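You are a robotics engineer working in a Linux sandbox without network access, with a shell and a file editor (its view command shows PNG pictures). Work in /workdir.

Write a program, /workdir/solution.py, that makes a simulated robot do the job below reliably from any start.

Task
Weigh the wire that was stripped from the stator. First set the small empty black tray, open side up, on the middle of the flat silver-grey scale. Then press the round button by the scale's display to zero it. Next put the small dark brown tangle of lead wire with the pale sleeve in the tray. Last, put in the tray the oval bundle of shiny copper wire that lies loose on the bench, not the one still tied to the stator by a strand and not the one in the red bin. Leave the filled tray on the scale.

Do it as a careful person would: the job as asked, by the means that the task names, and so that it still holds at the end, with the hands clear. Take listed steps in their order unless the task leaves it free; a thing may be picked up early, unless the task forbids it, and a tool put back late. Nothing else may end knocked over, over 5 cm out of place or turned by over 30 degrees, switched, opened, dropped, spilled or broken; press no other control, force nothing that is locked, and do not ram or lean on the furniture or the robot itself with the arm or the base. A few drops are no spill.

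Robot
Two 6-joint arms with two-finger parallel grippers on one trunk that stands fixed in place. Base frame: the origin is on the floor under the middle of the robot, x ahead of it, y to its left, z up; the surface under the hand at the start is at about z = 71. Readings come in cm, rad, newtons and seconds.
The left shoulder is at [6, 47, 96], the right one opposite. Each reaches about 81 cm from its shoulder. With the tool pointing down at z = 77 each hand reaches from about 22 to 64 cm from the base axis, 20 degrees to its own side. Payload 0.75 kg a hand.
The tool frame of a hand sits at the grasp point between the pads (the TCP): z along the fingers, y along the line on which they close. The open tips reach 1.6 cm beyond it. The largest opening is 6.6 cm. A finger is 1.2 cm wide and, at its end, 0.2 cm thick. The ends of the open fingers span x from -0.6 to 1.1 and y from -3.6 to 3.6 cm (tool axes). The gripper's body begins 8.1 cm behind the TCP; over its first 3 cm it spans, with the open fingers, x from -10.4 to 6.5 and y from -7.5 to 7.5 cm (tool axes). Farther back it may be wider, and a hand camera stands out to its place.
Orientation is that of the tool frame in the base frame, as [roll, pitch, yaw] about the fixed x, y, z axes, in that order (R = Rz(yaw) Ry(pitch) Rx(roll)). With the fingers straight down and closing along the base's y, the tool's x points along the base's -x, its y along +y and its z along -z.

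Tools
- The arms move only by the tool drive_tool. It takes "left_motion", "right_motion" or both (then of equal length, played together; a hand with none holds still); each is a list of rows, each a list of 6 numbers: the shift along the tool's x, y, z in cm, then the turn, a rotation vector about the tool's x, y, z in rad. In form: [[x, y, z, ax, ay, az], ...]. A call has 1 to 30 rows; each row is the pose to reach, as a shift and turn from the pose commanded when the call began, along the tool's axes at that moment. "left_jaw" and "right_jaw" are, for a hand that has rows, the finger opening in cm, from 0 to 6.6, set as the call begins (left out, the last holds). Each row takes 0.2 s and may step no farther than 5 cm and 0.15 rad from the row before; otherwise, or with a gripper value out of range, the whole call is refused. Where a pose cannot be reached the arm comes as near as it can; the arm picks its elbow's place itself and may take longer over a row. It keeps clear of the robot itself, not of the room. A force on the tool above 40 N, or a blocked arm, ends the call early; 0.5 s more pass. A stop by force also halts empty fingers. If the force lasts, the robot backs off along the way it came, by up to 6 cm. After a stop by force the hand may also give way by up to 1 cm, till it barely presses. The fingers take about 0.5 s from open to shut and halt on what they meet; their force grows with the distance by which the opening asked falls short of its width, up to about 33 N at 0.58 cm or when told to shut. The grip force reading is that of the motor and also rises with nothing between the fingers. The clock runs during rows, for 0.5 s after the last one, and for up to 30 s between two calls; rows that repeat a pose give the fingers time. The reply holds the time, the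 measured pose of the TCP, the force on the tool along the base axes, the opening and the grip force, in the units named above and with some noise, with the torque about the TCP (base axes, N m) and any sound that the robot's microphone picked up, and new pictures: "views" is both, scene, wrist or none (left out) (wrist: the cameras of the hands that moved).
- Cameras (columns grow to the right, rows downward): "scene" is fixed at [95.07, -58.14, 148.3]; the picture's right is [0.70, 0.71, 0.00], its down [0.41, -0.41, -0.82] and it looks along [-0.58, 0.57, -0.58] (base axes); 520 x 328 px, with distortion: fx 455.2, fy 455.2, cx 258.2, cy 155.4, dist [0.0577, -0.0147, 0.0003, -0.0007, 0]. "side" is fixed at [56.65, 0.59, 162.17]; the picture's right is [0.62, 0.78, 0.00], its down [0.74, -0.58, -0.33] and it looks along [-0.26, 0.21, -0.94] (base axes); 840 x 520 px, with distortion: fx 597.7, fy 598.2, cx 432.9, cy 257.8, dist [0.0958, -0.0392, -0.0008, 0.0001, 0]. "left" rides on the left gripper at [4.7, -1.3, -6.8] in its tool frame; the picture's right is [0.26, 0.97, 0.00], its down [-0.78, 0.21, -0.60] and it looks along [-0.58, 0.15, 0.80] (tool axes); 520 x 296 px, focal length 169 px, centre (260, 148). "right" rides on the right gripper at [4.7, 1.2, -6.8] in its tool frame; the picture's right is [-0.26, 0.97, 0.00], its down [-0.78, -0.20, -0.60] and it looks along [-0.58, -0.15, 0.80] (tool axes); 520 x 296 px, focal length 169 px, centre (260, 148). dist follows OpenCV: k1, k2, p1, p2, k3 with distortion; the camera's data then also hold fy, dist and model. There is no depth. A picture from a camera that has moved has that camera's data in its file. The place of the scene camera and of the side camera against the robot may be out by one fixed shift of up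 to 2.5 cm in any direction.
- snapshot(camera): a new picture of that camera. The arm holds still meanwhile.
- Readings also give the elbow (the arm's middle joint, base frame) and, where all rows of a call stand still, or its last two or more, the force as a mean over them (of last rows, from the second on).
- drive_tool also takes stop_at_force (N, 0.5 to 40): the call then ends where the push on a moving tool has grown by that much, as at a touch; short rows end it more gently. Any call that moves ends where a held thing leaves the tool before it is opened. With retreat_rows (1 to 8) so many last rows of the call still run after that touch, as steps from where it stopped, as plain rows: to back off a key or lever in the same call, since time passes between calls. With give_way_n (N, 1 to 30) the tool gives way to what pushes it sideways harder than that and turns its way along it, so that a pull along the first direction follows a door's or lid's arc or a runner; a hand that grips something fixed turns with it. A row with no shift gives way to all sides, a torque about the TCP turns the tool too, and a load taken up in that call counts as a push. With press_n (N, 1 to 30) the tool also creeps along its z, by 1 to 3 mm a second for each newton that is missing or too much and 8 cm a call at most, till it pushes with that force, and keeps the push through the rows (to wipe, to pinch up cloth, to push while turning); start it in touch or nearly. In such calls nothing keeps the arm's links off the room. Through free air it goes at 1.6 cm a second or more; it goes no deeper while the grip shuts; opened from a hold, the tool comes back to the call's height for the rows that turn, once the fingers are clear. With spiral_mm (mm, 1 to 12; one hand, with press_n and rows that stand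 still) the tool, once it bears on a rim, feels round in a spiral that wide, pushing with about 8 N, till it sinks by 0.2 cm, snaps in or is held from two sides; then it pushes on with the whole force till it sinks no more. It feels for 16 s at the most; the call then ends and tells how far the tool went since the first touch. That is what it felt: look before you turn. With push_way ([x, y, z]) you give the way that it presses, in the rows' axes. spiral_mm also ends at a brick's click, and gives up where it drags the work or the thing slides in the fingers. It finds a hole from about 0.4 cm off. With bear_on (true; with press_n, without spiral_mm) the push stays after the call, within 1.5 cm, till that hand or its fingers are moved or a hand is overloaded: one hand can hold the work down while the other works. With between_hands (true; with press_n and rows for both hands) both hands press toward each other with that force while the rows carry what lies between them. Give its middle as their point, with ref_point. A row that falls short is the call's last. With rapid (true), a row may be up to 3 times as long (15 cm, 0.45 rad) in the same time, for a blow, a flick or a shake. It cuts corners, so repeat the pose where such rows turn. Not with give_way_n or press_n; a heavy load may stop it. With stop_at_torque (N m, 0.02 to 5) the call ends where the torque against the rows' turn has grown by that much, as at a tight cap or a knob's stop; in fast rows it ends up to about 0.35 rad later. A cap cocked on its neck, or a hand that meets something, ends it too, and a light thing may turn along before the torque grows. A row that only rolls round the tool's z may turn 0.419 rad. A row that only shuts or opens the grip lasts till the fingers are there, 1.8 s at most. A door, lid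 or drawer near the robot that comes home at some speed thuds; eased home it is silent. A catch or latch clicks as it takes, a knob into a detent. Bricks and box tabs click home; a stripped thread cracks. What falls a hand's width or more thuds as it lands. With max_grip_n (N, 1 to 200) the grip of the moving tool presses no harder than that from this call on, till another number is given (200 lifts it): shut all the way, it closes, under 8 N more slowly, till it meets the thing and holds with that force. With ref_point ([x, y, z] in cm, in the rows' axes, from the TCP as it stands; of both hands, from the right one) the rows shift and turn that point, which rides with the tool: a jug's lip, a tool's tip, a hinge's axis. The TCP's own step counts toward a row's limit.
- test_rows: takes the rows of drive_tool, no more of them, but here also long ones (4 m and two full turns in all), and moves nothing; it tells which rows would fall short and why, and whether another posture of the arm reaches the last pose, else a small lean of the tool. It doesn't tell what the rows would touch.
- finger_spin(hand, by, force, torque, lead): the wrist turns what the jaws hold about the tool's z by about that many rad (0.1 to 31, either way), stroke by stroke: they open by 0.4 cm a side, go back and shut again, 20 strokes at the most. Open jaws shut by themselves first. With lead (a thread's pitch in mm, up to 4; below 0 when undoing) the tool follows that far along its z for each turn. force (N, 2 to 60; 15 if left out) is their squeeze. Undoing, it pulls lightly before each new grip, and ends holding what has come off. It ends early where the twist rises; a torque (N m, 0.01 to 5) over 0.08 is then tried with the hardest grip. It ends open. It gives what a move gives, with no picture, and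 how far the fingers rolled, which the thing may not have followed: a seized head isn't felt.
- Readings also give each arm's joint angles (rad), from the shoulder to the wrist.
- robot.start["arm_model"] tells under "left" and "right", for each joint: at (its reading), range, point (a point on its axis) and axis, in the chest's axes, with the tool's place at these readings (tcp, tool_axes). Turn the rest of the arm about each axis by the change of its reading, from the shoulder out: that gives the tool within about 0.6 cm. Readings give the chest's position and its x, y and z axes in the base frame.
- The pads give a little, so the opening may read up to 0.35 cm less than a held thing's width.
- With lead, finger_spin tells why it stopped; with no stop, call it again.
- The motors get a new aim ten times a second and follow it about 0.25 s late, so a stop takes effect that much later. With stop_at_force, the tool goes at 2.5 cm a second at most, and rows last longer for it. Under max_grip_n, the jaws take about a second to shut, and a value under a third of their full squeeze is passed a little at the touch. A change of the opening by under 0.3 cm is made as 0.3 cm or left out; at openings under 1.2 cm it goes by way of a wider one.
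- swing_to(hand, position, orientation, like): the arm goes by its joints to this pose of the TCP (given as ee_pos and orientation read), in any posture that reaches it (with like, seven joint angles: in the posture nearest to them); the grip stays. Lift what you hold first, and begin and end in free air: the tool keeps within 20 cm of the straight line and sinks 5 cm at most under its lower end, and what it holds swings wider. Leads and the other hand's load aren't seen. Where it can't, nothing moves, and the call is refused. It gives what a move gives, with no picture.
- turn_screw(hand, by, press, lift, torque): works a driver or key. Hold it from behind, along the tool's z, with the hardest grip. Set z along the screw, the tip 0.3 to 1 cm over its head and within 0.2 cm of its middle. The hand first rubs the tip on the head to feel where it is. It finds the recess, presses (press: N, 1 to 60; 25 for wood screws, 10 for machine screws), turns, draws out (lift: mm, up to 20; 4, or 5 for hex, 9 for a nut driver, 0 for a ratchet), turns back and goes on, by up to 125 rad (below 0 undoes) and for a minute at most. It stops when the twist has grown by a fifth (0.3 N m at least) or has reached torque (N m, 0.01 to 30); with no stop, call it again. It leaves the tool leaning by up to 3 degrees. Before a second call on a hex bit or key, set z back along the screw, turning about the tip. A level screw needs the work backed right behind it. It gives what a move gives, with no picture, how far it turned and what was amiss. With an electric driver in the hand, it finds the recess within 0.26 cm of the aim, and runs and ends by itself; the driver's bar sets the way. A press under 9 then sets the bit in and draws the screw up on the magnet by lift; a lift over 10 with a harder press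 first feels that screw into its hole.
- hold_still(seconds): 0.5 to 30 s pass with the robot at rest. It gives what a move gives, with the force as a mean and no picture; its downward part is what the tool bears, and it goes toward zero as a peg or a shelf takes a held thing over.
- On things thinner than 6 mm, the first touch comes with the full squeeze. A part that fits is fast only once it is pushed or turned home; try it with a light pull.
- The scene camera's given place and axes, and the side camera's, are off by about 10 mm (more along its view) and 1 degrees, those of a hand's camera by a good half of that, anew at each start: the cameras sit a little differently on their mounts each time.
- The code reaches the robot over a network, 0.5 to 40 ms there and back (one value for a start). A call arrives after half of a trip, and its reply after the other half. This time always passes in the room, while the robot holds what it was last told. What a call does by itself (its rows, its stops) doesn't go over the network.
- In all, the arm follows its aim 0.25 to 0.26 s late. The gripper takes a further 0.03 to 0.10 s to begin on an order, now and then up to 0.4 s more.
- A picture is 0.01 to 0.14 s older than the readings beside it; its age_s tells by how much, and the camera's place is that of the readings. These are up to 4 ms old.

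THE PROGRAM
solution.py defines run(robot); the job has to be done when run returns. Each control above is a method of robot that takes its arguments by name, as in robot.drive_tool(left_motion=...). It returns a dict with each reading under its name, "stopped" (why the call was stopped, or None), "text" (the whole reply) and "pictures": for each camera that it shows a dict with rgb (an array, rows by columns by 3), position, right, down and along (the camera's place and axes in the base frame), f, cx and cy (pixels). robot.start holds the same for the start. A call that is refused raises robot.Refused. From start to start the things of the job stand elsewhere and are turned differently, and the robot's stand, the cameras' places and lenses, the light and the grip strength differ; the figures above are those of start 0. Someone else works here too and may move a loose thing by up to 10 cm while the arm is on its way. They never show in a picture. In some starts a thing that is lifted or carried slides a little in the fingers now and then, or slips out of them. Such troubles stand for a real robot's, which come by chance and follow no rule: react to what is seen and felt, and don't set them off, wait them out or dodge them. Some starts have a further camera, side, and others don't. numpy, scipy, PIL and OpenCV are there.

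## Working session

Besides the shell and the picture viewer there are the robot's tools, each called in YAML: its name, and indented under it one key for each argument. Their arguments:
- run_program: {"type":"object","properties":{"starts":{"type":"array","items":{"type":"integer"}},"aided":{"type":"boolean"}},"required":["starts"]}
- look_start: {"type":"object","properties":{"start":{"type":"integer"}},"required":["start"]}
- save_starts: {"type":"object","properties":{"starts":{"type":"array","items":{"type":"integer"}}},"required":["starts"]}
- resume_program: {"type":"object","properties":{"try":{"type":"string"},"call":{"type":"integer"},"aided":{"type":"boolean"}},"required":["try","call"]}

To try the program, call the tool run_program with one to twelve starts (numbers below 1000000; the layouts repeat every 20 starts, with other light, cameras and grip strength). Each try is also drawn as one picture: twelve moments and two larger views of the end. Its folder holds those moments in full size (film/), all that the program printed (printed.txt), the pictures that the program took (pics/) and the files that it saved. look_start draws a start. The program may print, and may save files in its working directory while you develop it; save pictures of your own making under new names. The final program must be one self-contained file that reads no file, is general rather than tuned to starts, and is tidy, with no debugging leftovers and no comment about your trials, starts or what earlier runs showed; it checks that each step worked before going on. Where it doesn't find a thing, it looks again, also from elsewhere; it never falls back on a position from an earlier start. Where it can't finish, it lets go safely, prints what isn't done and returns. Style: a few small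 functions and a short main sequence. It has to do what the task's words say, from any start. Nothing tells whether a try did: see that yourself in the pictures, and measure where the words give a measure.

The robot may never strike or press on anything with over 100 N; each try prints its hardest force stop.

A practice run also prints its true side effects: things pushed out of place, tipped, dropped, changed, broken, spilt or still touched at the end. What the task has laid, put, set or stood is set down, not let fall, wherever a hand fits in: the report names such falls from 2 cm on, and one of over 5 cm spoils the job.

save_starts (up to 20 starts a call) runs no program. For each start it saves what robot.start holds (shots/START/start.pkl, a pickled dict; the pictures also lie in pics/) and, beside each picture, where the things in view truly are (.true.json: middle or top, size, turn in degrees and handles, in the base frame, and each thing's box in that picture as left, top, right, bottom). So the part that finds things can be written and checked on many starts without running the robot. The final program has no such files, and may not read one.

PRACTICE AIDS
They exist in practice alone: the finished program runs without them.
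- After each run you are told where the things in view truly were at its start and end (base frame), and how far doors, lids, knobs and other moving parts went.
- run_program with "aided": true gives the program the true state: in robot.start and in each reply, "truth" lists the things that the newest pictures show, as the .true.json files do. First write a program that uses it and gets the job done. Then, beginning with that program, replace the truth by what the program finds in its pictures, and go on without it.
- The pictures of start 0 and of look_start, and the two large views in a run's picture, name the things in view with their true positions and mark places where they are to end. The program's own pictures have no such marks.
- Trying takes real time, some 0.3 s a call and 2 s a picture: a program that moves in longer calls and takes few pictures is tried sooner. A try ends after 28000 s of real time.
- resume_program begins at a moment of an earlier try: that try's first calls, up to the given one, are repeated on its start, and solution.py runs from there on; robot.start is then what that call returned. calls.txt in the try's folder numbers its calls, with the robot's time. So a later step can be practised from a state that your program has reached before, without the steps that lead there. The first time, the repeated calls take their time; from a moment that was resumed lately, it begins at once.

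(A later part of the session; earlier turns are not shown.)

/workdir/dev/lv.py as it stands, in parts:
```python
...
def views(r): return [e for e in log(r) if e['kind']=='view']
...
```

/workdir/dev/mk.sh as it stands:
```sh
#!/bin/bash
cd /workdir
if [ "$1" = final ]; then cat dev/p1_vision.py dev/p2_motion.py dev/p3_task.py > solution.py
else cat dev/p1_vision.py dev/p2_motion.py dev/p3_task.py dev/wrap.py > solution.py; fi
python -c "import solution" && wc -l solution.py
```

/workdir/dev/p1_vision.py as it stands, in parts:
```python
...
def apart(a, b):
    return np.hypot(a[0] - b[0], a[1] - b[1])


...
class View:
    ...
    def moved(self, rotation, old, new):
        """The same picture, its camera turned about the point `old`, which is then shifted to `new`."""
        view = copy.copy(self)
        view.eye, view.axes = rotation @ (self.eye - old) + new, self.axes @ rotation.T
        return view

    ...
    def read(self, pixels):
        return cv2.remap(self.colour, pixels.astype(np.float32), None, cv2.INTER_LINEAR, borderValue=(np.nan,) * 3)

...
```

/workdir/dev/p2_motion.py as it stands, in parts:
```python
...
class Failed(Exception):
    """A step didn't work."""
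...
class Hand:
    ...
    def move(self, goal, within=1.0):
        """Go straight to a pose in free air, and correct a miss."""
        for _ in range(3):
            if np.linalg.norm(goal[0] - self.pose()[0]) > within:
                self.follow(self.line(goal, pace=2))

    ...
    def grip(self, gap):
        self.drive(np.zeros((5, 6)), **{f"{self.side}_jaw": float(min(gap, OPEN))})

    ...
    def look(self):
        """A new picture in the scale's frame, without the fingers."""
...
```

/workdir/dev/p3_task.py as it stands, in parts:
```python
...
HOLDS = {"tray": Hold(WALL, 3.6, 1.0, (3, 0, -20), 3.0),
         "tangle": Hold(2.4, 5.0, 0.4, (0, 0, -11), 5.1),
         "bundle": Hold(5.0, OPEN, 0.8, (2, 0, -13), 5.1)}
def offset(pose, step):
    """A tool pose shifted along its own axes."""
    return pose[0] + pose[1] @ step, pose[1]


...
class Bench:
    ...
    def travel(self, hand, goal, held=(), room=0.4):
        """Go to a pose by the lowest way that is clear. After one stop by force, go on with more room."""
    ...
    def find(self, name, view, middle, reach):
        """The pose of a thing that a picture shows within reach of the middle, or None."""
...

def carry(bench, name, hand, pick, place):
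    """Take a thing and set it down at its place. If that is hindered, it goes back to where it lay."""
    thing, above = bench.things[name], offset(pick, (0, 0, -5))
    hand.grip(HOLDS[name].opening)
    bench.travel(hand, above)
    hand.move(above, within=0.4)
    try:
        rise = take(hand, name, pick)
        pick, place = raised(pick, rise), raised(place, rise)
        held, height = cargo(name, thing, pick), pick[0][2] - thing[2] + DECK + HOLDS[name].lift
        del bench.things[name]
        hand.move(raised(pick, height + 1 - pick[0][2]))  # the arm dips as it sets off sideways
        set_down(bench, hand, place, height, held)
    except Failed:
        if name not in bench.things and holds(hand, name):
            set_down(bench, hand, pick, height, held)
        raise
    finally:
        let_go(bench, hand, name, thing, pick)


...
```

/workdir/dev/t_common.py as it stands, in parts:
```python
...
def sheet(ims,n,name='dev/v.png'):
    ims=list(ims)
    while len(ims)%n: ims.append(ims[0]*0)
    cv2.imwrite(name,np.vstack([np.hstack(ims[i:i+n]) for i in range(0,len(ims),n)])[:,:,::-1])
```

```bash
cd /workdir; grep -H "^Trouble" runs/0{14,15,16,17,18,19,2}*/out.txt | sed 's/runs.//; s/.out.txt:Trouble with//' | cut -c1-150 | grep -v "held thing"; ls -d runs/0{14,15,16,17,18,19,2}*/ | wc -l; cat dev/lv.py
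```

```text
014_start519 'put the tangle in the tray': stopped in row 1 (left hand): the force on the tool passed its limit at 40 N (the readings are from after t
014_start519 'put the tangle in the tray': stopped in row 1 (left hand): the force on the tool passed its limit at 51 N (the readings are from after t
014_start586 'set the tray on the scale': the grip missed the tray
014_start586 'set the tray on the scale': the tray isn't seen at its place
015_start1000 'set the tray on the scale': the grip missed the tray
015_start1002 'zero the scale': stopped in row 6 (left hand): the force on the tool passed its limit at 40 N (the readings are from after the stop); t
015_start1003 'zero the scale': stopped in row 6 (left hand): the force on the tool passed its limit at 40 N (the readings are from after the stop); t
015_start1003 'zero the scale': stopped in row 6 (left hand): the force on the tool passed its limit at 40 N (the readings are from after the stop); t
015_start1003 'zero the scale': stopped in row 6 (left hand): the force on the tool passed its limit at 40 N (the readings are from after the stop); t
015_start1003 'zero the scale': stopped in row 4 (left hand): the force on the tool passed its limit at 40 N (the readings are from after the stop); t
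015_start1003 'zero the scale': the tray wasn't found
015_start1004 'set the tray on the scale': the grip missed the tray
015_start1008 'put the tangle in the tray': stopped in row 1 (left hand): the force on the tool passed its limit at 40 N (the readings are from after 
015_start1008 'put the bundle in the tray': the bundle wasn't found
015_start1008 'put the bundle in the tray': the bundle wasn't found
015_start1008 'put the bundle in the tray': the bundle wasn't found
015_start1008 'put the bundle in the tray': the bundle wasn't found
015_start1008 'put the bundle in the tray': the bundle wasn't found
016_start1003 'set the tray on the scale': the grip missed the tray
016_start1003 'set the tray on the scale': the tray isn't seen at its place
016_start1003 'zero the scale': the scale's button isn't seen
016_start1003 'zero the scale': the scale's button isn't seen
016_start1003 'zero the scale': the scale's button isn't seen
016_start1003 'zero the scale': the scale's button isn't seen
016_start1003 'zero the scale': the scale's button isn't seen
016_start1022 'set the tray on the scale': the grip missed the tray
019_start11 'set the tray on the scale': the tray isn't seen at its place
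019_start11 'zero the scale': the scale's button isn't seen at its place
019_start4 'zero the scale': the scale's button isn't seen at its place
023_start2001 'set the tray on the scale': the fingers met something on their way round the tray
023_start2003 'set the tray on the scale': the tray wasn't found
023_start2003 'set the tray on the scale': the tray wasn't found
023_start2003 'set the tray on the scale': the tray wasn't found
023_start2003 'set the tray on the scale': the tray wasn't found
023_start2003 'set the tray on the scale': the tray wasn't found
023_start2011 'put the bundle in the tray': the bundle isn't seen at its place
024_start2003 'set the tray on the scale': the tray isn't seen at its place
025_start3005 'set the tray on the scale': the grip missed the tray
026_start41004 'put the tangle in the tray': the tangle isn't seen at its place yet
026_start41015 'set the tray on the scale': the grip missed the tray
026_start41018 'set the tray on the scale': stopped in row 9 (right hand): the force on the tool passed its limit at 40 N (the readings are from after
86
import sys,pickle,glob; sys.path.insert(0,'dev')
from t_common import *
def unpack(d):
    v=View.__new__(View); v.__dict__.update({k:x for k,x in d.items() if k not in('rgb','hid')})
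    v.colour=np.log(d['rgb'].astype(np.float32)+10); h=np.unpackbits(d['hid'])[:v.colour[...,0].size].reshape(v.colour.shape[:2])>0
    v.colour[h]=np.nan; return v
def log(r): return pickle.load(open(glob.glob(f'runs/{r}*/**/log.pkl',recursive=True)[0],'rb'))
def views(r): return [e for e in log(r) if e['kind']=='view']
if __name__=='__main__':
    V=views(sys.argv[1]); ims=[]
    sel=[int(a) for a in sys.argv[2:]] or range(len(V))
    for k in sel:
        e=V[k]; im=cv2.resize(e['view']['rgb'],(520,296)).copy()
        cv2.putText(im,f"{k} #{e['n']} {e['tag']} {e['who']}",(3,290),0,.5,(255,255,0),1); ims.append(im)
    sheet(ims,3)grep: runs/017*/out.txt: No such file or directory
grep: runs/018*/out.txt: No such file or directory
ls: cannot access 'runs/018*/': No such file or directory
```

```bash
cd /workdir; cp dev/p3_task.py dev/p3_026.txt; python - <<'E'
p='dev/p3_task.py'; s=open(p).read()
old=s[s.index('def carry'):s.index('    try:\n        rise = take')]
new='''def poise(bench, hand, name, pick):
    """Bring the opened fingers to just above the grip, and take a last look in case the thing has been moved."""
    thing, above = bench.things[name], offset(pick, (0, 0, -5))
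    hand.grip(HOLDS[name].opening)
    bench.travel(hand, above)
    hand.move(above, within=0.4)
    seen = bench.find(name, hand.look(), thing, 10)
    if name == "tray" and seen is not None and apart(seen, thing) > 1.5:
        bench.things[name] = seen
        raise Failed(f"the {name} has been moved")


def carry(bench, name, hand, pick, place):
    """Take a thing and set it down at its place. If that is hindered, it goes back to where it lay."""
    thing = bench.things[name]
    poise(bench, hand, name, pick)
'''
open(p,'w').write(s.replace(old,new))
E
dev/mk.sh
```

```text
1028 solution.py
```

run_program:
  starts: [41018,41015,3005,1000]

```text
start 41018: the program ran to its end; ended at 175 s after 85 calls; force stops 0; side effects: none; picture: runs/027_start41018/film.png
truly, at the start (base frame, cm): small tray middle [35.2, -23.4, 72.5], turned -104.0 degrees; scrap scale pan top [42.8, 3.0, 72.8], turned -90.0 degrees; scrap scale tare button middle [32.4, -2.5, 72.9], slid to -0.0 (shut 0.0, open 0.2); lead wire tangle middle [45.2, 27.5, 72.2], turned 134.0 degrees; finished copper bundle middle [46.0, 20.0, 73.3], turned 0.0 degrees; terminal winding frame middle [31.6, 28.1, 79.2], turned -53.0 degrees; copper wire middle [30.7, 19.3, 77.1]; nearly stripped stator middle [28.3, 25.6, 79.1], turned -53.0 degrees; plain winding frame middle [25.0, 23.1, 79.1], turned -53.0 degrees; scrap scale middle [41.0, 3.0, 71.9], turned -90.0 degrees; broken plastic piece middle [59.4, 18.8, 72.8], turned -80.0 degrees; spring clip middle [56.3, -19.2, 72.6], turned -60.0 degrees; copper wire ball middle [17.1, 13.7, 72.8], turned -62.0 degrees; broken plastic piece middle [62.6, 9.6, 72.8], turned 50.0 degrees; broken plastic piece middle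 [66.4, 21.1, 72.7], turned 110.0 degrees; long bolt middle [26.6, -41.2, 71.4], turned 132.0 degrees
truly, at the end (base frame, cm): small tray middle [43.0, 3.2, 74.3], turned -91.0 degrees; scrap scale pan top [42.8, 3.0, 72.8], turned -90.0 degrees; scrap scale tare button middle [32.4, -2.5, 72.9], slid to -0.0 (shut 0.0, open 0.2); lead wire tangle middle [40.2, 7.0, 74.4], turned -1.0 degrees; finished copper bundle middle [43.3, 2.2, 75.5], turned -180.0 degrees; terminal winding frame middle [31.6, 28.1, 79.2], turned -53.0 degrees; nearly stripped stator middle [28.3, 25.6, 79.1], turned -53.0 degrees; plain winding frame middle [25.0, 23.1, 79.1], turned -53.0 degrees; long bolt middle [26.6, -41.2, 71.4], turned 132.0 degrees; copper lead snip middle [20.1, -44.9, 71.2], turned -70.0 degrees; copper wire middle [30.7, 19.3, 77.1]; copper lead snip middle [17.1, -36.8, 71.2], turned 0.0 degrees; pliers handle middle [51.8, -56.2, 72.1], turned to 0.0 degrees (shut 0.0, open 32.0); combination pliers middle [56.5, -57.2, 72.0], turned -138.0 degrees
truly, parts that move: scrap scale tare button slides from 0 (shut) to 2 (open) mm: -0 at the start, -0 to 2 on the way, -0 at the end; pliers handle turns from 0 (shut) to 32 (open) degrees: 0 at the start, 0 to 0 on the way, 0 at the end
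Done.

start 41015: the program ran to its end; ended at 156 s after 80 calls; force stops 0; side effects: none; picture: runs/027_start41015/film.png
truly, at the start (base frame, cm): small tray middle [36.7, -16.0, 72.5], turned -101.0 degrees; scrap scale pan top [47.8, 8.0, 72.8], turned -90.0 degrees; scrap scale tare button middle [37.4, 2.5, 72.9], slid to -0.0 (shut 0.0, open 0.2); lead wire tangle middle [50.3, 37.6, 72.2], turned -92.0 degrees; finished copper bundle middle [51.0, 25.0, 73.3], turned 0.0 degrees; terminal winding frame middle [36.6, 33.1, 79.2], turned -53.0 degrees; nearly stripped stator middle [33.3, 30.6, 79.1], turned -53.0 degrees; plain winding frame middle [30.0, 28.1, 79.1], turned -53.0 degrees; copper wire middle [35.7, 24.3, 77.1]; scrap scale middle [46.0, 8.0, 71.9], turned -90.0 degrees; spring clip middle [61.3, -14.2, 72.6], turned -60.0 degrees; broken plastic piece middle [64.4, 23.8, 72.8], turned -80.0 degrees; long bolt middle [31.6, -36.2, 71.4], turned 132.0 degrees; copper lead snip middle [22.1, -31.8, 71.2], turned 0.0 degrees; broken plastic piece middle [72.2, 36.6, 72.6], turned -70.0 degrees; broken plastic piece middle [71.4, 26.1, 72.7], turned 110.0 degrees
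truly, at the end (base frame, cm): small tray middle [47.7, 9.1, 74.3], turned 0.0 degrees; scrap scale pan top [47.8, 8.0, 72.8], turned -90.0 degrees; scrap scale tare button middle [37.4, 2.5, 72.9], slid to -0.0 (shut 0.0, open 0.2); lead wire tangle middle [44.0, 6.1, 74.4], turned -135.0 degrees; finished copper bundle middle [48.7, 10.3, 75.5], turned 180.0 degrees; terminal winding frame middle [36.6, 33.1, 79.2], turned -53.0 degrees; nearly stripped stator middle [33.3, 30.6, 79.1], turned -53.0 degrees; plain winding frame middle [30.0, 28.1, 79.1], turned -53.0 degrees; long bolt middle [31.6, -36.2, 71.4], turned 132.0 degrees; copper wire middle [35.7, 24.3, 77.1]; copper lead snip middle [25.1, -39.9, 71.2], turned -70.0 degrees; copper lead snip middle [22.1, -31.8, 71.2], turned 0.0 degrees; pliers handle middle [56.8, -51.2, 72.1], turned to 0.0 degrees (shut 0.0, open 32.0); copper wire ball middle [22.1, 18.7, 72.8], turned -62.0 degrees; copper bin middle [32.0, -75.5, 75.2], turned -90.0 degrees; combination pliers middle [61.5, -52.2, 72.0], turned -138.0 degrees
truly, parts that move: scrap scale tare button slides from 0 (shut) to 2 (open) mm: -0 at the start, -0 to 2 on the way, -0 at the end; pliers handle turns from 0 (shut) to 32 (open) degrees: 0 at the start, 0 to 0 on the way, 0 at the end
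Done.

start 3005: the program ran to its end; ended at 195 s after 101 calls; force stops 0; side effects: none; picture: runs/027_start3005/film.png
truly, at the start (base frame, cm): small tray middle [44.3, -21.0, 72.5], turned 19.0 degrees; scrap scale pan top [47.8, 8.0, 72.8], turned -90.0 degrees; scrap scale tare button middle [37.4, 2.5, 72.9], slid to -0.0 (shut 0.0, open 0.2); lead wire tangle middle [51.3, 37.7, 72.2], turned 74.0 degrees; finished copper bundle middle [49.2, 24.1, 73.3], turned 96.0 degrees; terminal winding frame middle [36.6, 33.1, 79.2], turned -53.0 degrees; nearly stripped stator middle [33.3, 30.6, 79.1], turned -53.0 degrees; plain winding frame middle [30.0, 28.1, 79.1], turned -53.0 degrees; copper wire middle [35.7, 24.4, 77.1]; copper wire ball middle [22.1, 18.7, 72.8], turned -62.0 degrees; scrap scale middle [46.0, 8.0, 71.9], turned -90.0 degrees; broken plastic piece middle [64.4, 23.8, 72.8], turned -80.0 degrees; copper lead snip middle [22.1, -31.8, 71.2], turned 0.0 degrees; spring clip middle [61.3, -14.2, 72.6], turned -60.0 degrees; long bolt middle [31.6, -36.2, 71.4], turned 132.0 degrees; broken plastic piece middle [67.6, 14.6, 72.8], turned 50.0 degrees
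truly, at the end (base frame, cm): small tray middle [47.7, 8.2, 74.3], turned 0.0 degrees; scrap scale pan top [47.8, 8.0, 72.8], turned -90.0 degrees; scrap scale tare button middle [37.4, 2.5, 72.9], slid to -0.0 (shut 0.0, open 0.2); lead wire tangle middle [44.6, 5.2, 74.4], turned 179.0 degrees; finished copper bundle middle [50.6, 8.6, 75.5], turned -89.0 degrees; terminal winding frame middle [36.6, 33.1, 79.2], turned -53.0 degrees; nearly stripped stator middle [33.3, 30.6, 79.1], turned -53.0 degrees; plain winding frame middle [30.0, 28.1, 79.1], turned -53.0 degrees; copper wire middle [35.7, 24.4, 77.1]; long bolt middle [31.6, -36.2, 71.4], turned 132.0 degrees; copper lead snip middle [25.1, -39.9, 71.2], turned -70.0 degrees; copper lead snip middle [22.1, -31.8, 71.2], turned 0.0 degrees; pliers handle middle [56.9, -51.2, 72.1], turned to 0.0 degrees (shut 0.0, open 32.0); copper wire ball middle [22.1, 18.7, 72.8], turned -62.0 degrees; copper bin middle [32.0, -75.5, 75.2], turned -90.0 degrees; combination pliers middle [61.5, -52.2, 72.0], turned -138.0 degrees
truly, parts that move: scrap scale tare button slides from 0 (shut) to 2 (open) mm: -0 at the start, -0 to 2 on the way, -0 at the end; pliers handle turns from 0 (shut) to 32 (open) degrees: 0 at the start, 0 to 0 on the way, 0 at the end
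Trouble with 'set the tray on the scale': stopped in row 6 (right hand): the held thing left the tool; the commanded pose is now the measured one
Done.

start 1000: the program ran to its end; ended at 144 s after 80 calls; force stops 0; side effects: none; picture: runs/027_start1000/film.png
truly, at the start (base frame, cm): small tray middle [32.6, -7.5, 72.5], turned -128.0 degrees; scrap scale pan top [42.8, 13.0, 72.8], turned -90.0 degrees; scrap scale tare button middle [32.4, 7.5, 72.9], slid to -0.0 (shut 0.0, open 0.2); lead wire tangle middle [41.7, 43.8, 72.2], turned -45.0 degrees; finished copper bundle middle [46.6, 33.1, 73.3], turned -91.0 degrees; terminal winding frame middle [31.6, 38.1, 79.2], turned -53.0 degrees; nearly stripped stator middle [28.3, 35.6, 79.1], turned -53.0 degrees; copper wire middle [30.7, 29.3, 77.1]; plain winding frame middle [25.0, 33.1, 79.1], turned -53.0 degrees; scrap scale middle [41.0, 13.0, 71.9], turned -90.0 degrees; broken plastic piece middle [59.4, 28.8, 72.8], turned -80.0 degrees; copper lead snip middle [17.1, -26.8, 71.2], turned 0.0 degrees; spring clip middle [56.3, -9.2, 72.6], turned -60.0 degrees; long bolt middle [26.6, -31.2, 71.4], turned 132.0 degrees; broken plastic piece middle [66.4, 31.1, 72.7], turned 110.0 degrees; copper wire ball middle [17.1, 23.7, 72.8], turned -62.0 degrees
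truly, at the end (base frame, cm): small tray middle [43.0, 12.7, 74.3], turned -180.0 degrees; scrap scale pan top [42.8, 13.0, 72.8], turned -90.0 degrees; scrap scale tare button middle [32.4, 7.5, 72.9], slid to -0.0 (shut 0.0, open 0.2); lead wire tangle middle [38.7, 16.0, 74.4], turned -46.0 degrees; finished copper bundle middle [45.3, 12.6, 75.5], turned -133.0 degrees; terminal winding frame middle [31.6, 38.1, 79.2], turned -53.0 degrees; nearly stripped stator middle [28.3, 35.6, 79.1], turned -53.0 degrees; plain winding frame middle [25.0, 33.1, 79.1], turned -53.0 degrees; copper wire middle [30.7, 29.3, 77.1]; long bolt middle [26.6, -31.2, 71.4], turned 132.0 degrees; copper lead snip middle [20.1, -34.9, 71.2], turned -70.0 degrees; pliers handle middle [51.8, -46.2, 72.1], turned to 0.0 degrees (shut 0.0, open 32.0); combination pliers middle [56.5, -47.2, 72.0], turned -138.0 degrees; copper bin middle [27.0, -70.5, 75.2], turned -90.0 degrees; finished copper bundle middle [25.0, -71.0, 73.7], turned -105.0 degrees; copper wire ball middle [17.1, 23.7, 72.8], turned -62.0 degrees
truly, parts that move: scrap scale tare button slides from 0 (shut) to 2 (open) mm: -0 at the start, -0 to 2 on the way, -0 at the end; pliers handle turns from 0 (shut) to 32 (open) degrees: 0 at the start, 0 to 0 on the way, 0 at the end
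Done.
```

```bash
cd /workdir; for d in runs/027*; do echo $d; grep "^find.*\(close_look\|poise\)" $d/out.txt | sed 's/persist.put.//' ; done; python - <<'E'
import sys; sys.path.insert(0,'dev')
from lv import *
ims=[]
for r in '027_start41018','027_start41015','027_start3005','027_start1000':
    V=[e for e in views(r) if 'poise' in e['who']]
    ims+=[cv2.resize(V[k]['view']['rgb'],(400,228)) for k in (0,-2,-1)]
sheet(ims,3)
E
```

```text
runs/027_start1000
find tray approach/close_look [32.28 -4.43 71.   51.07]
find tray carry/poise None
find tangle approach/close_look [ 40.8   46.06  71.   131.2 ]
find tangle carry/poise [ 40.75  46.17  71.   133.86]
find bundle approach/close_look [46.06 35.26 71.   86.57]
find bundle carry/poise [46.   35.38 71.   86.78]
runs/027_start3005
find tray approach/close_look [ 40.21 -20.32  71.    19.44]
find tray carry/poise None
find tray approach/close_look [ 40.15 -15.87  71.    16.75]
find tray approach/close_look [ 40.07 -15.71  71.    16.37]
find tray carry/poise None
find tangle approach/close_look [47.03 38.18 71.   73.29]
find tangle carry/poise [47.26 38.11 71.   73.8 ]
find bundle approach/close_look [45.12 24.53 71.   95.59]
find bundle carry/poise [45.29 24.5  71.   95.41]
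runs/027_start41015
find tray approach/close_look [ 35.86 -15.4   71.    79.75]
find tray carry/poise [ 36.35 -16.11  71.    78.88]
find tangle approach/close_look [50.12 38.29 71.   83.03]
find tangle carry/poise [50.26 38.59 71.   82.52]
find bundle approach/close_look [ 50.98  25.57  71.   178.98]
find bundle carry/poise [  50.88   25.52   71.   -179.4 ]
runs/027_start41018
find tray approach/close_look [ 37.39 -23.86  71.    76.67]
find tray carry/poise None
find tangle approach/close_look [ 47.26  27.85  71.   124.98]
find tangle carry/poise [ 47.44  27.81  71.   134.28]
find bundle approach/close_look [ 48.07  20.23  71.   178.89]
find bundle carry/poise None
```

View /workdir/dev/v.png

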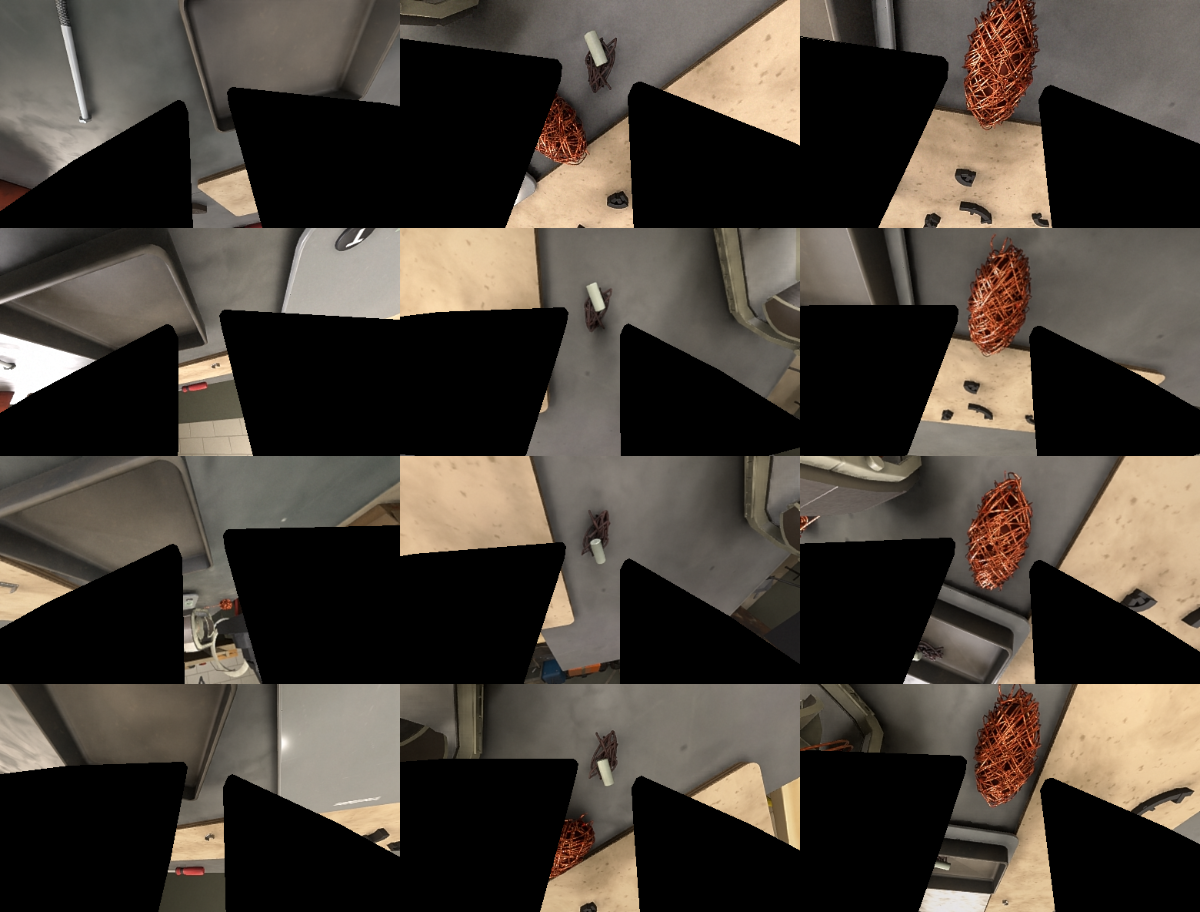

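```bash
cd /workdir; cp dev/p3_026.txt dev/p3_task.py; dev/mk.sh; cmp solution.py dev/solution_026.py && echo same; awk 'length>120' dev/p[123]_*.py | grep -v before | wc -l; python -m pyflakes dev/solution_026.py 2>&1 | head -5; grep -n "#" dev/p1_vision.py dev/p2_motion.py dev/p3_task.py | grep -i "start\|trial\|run \|earlier\|test" | head
```

```text
1018 solution.py
same
0
python3.13: No module named pyflakes
```

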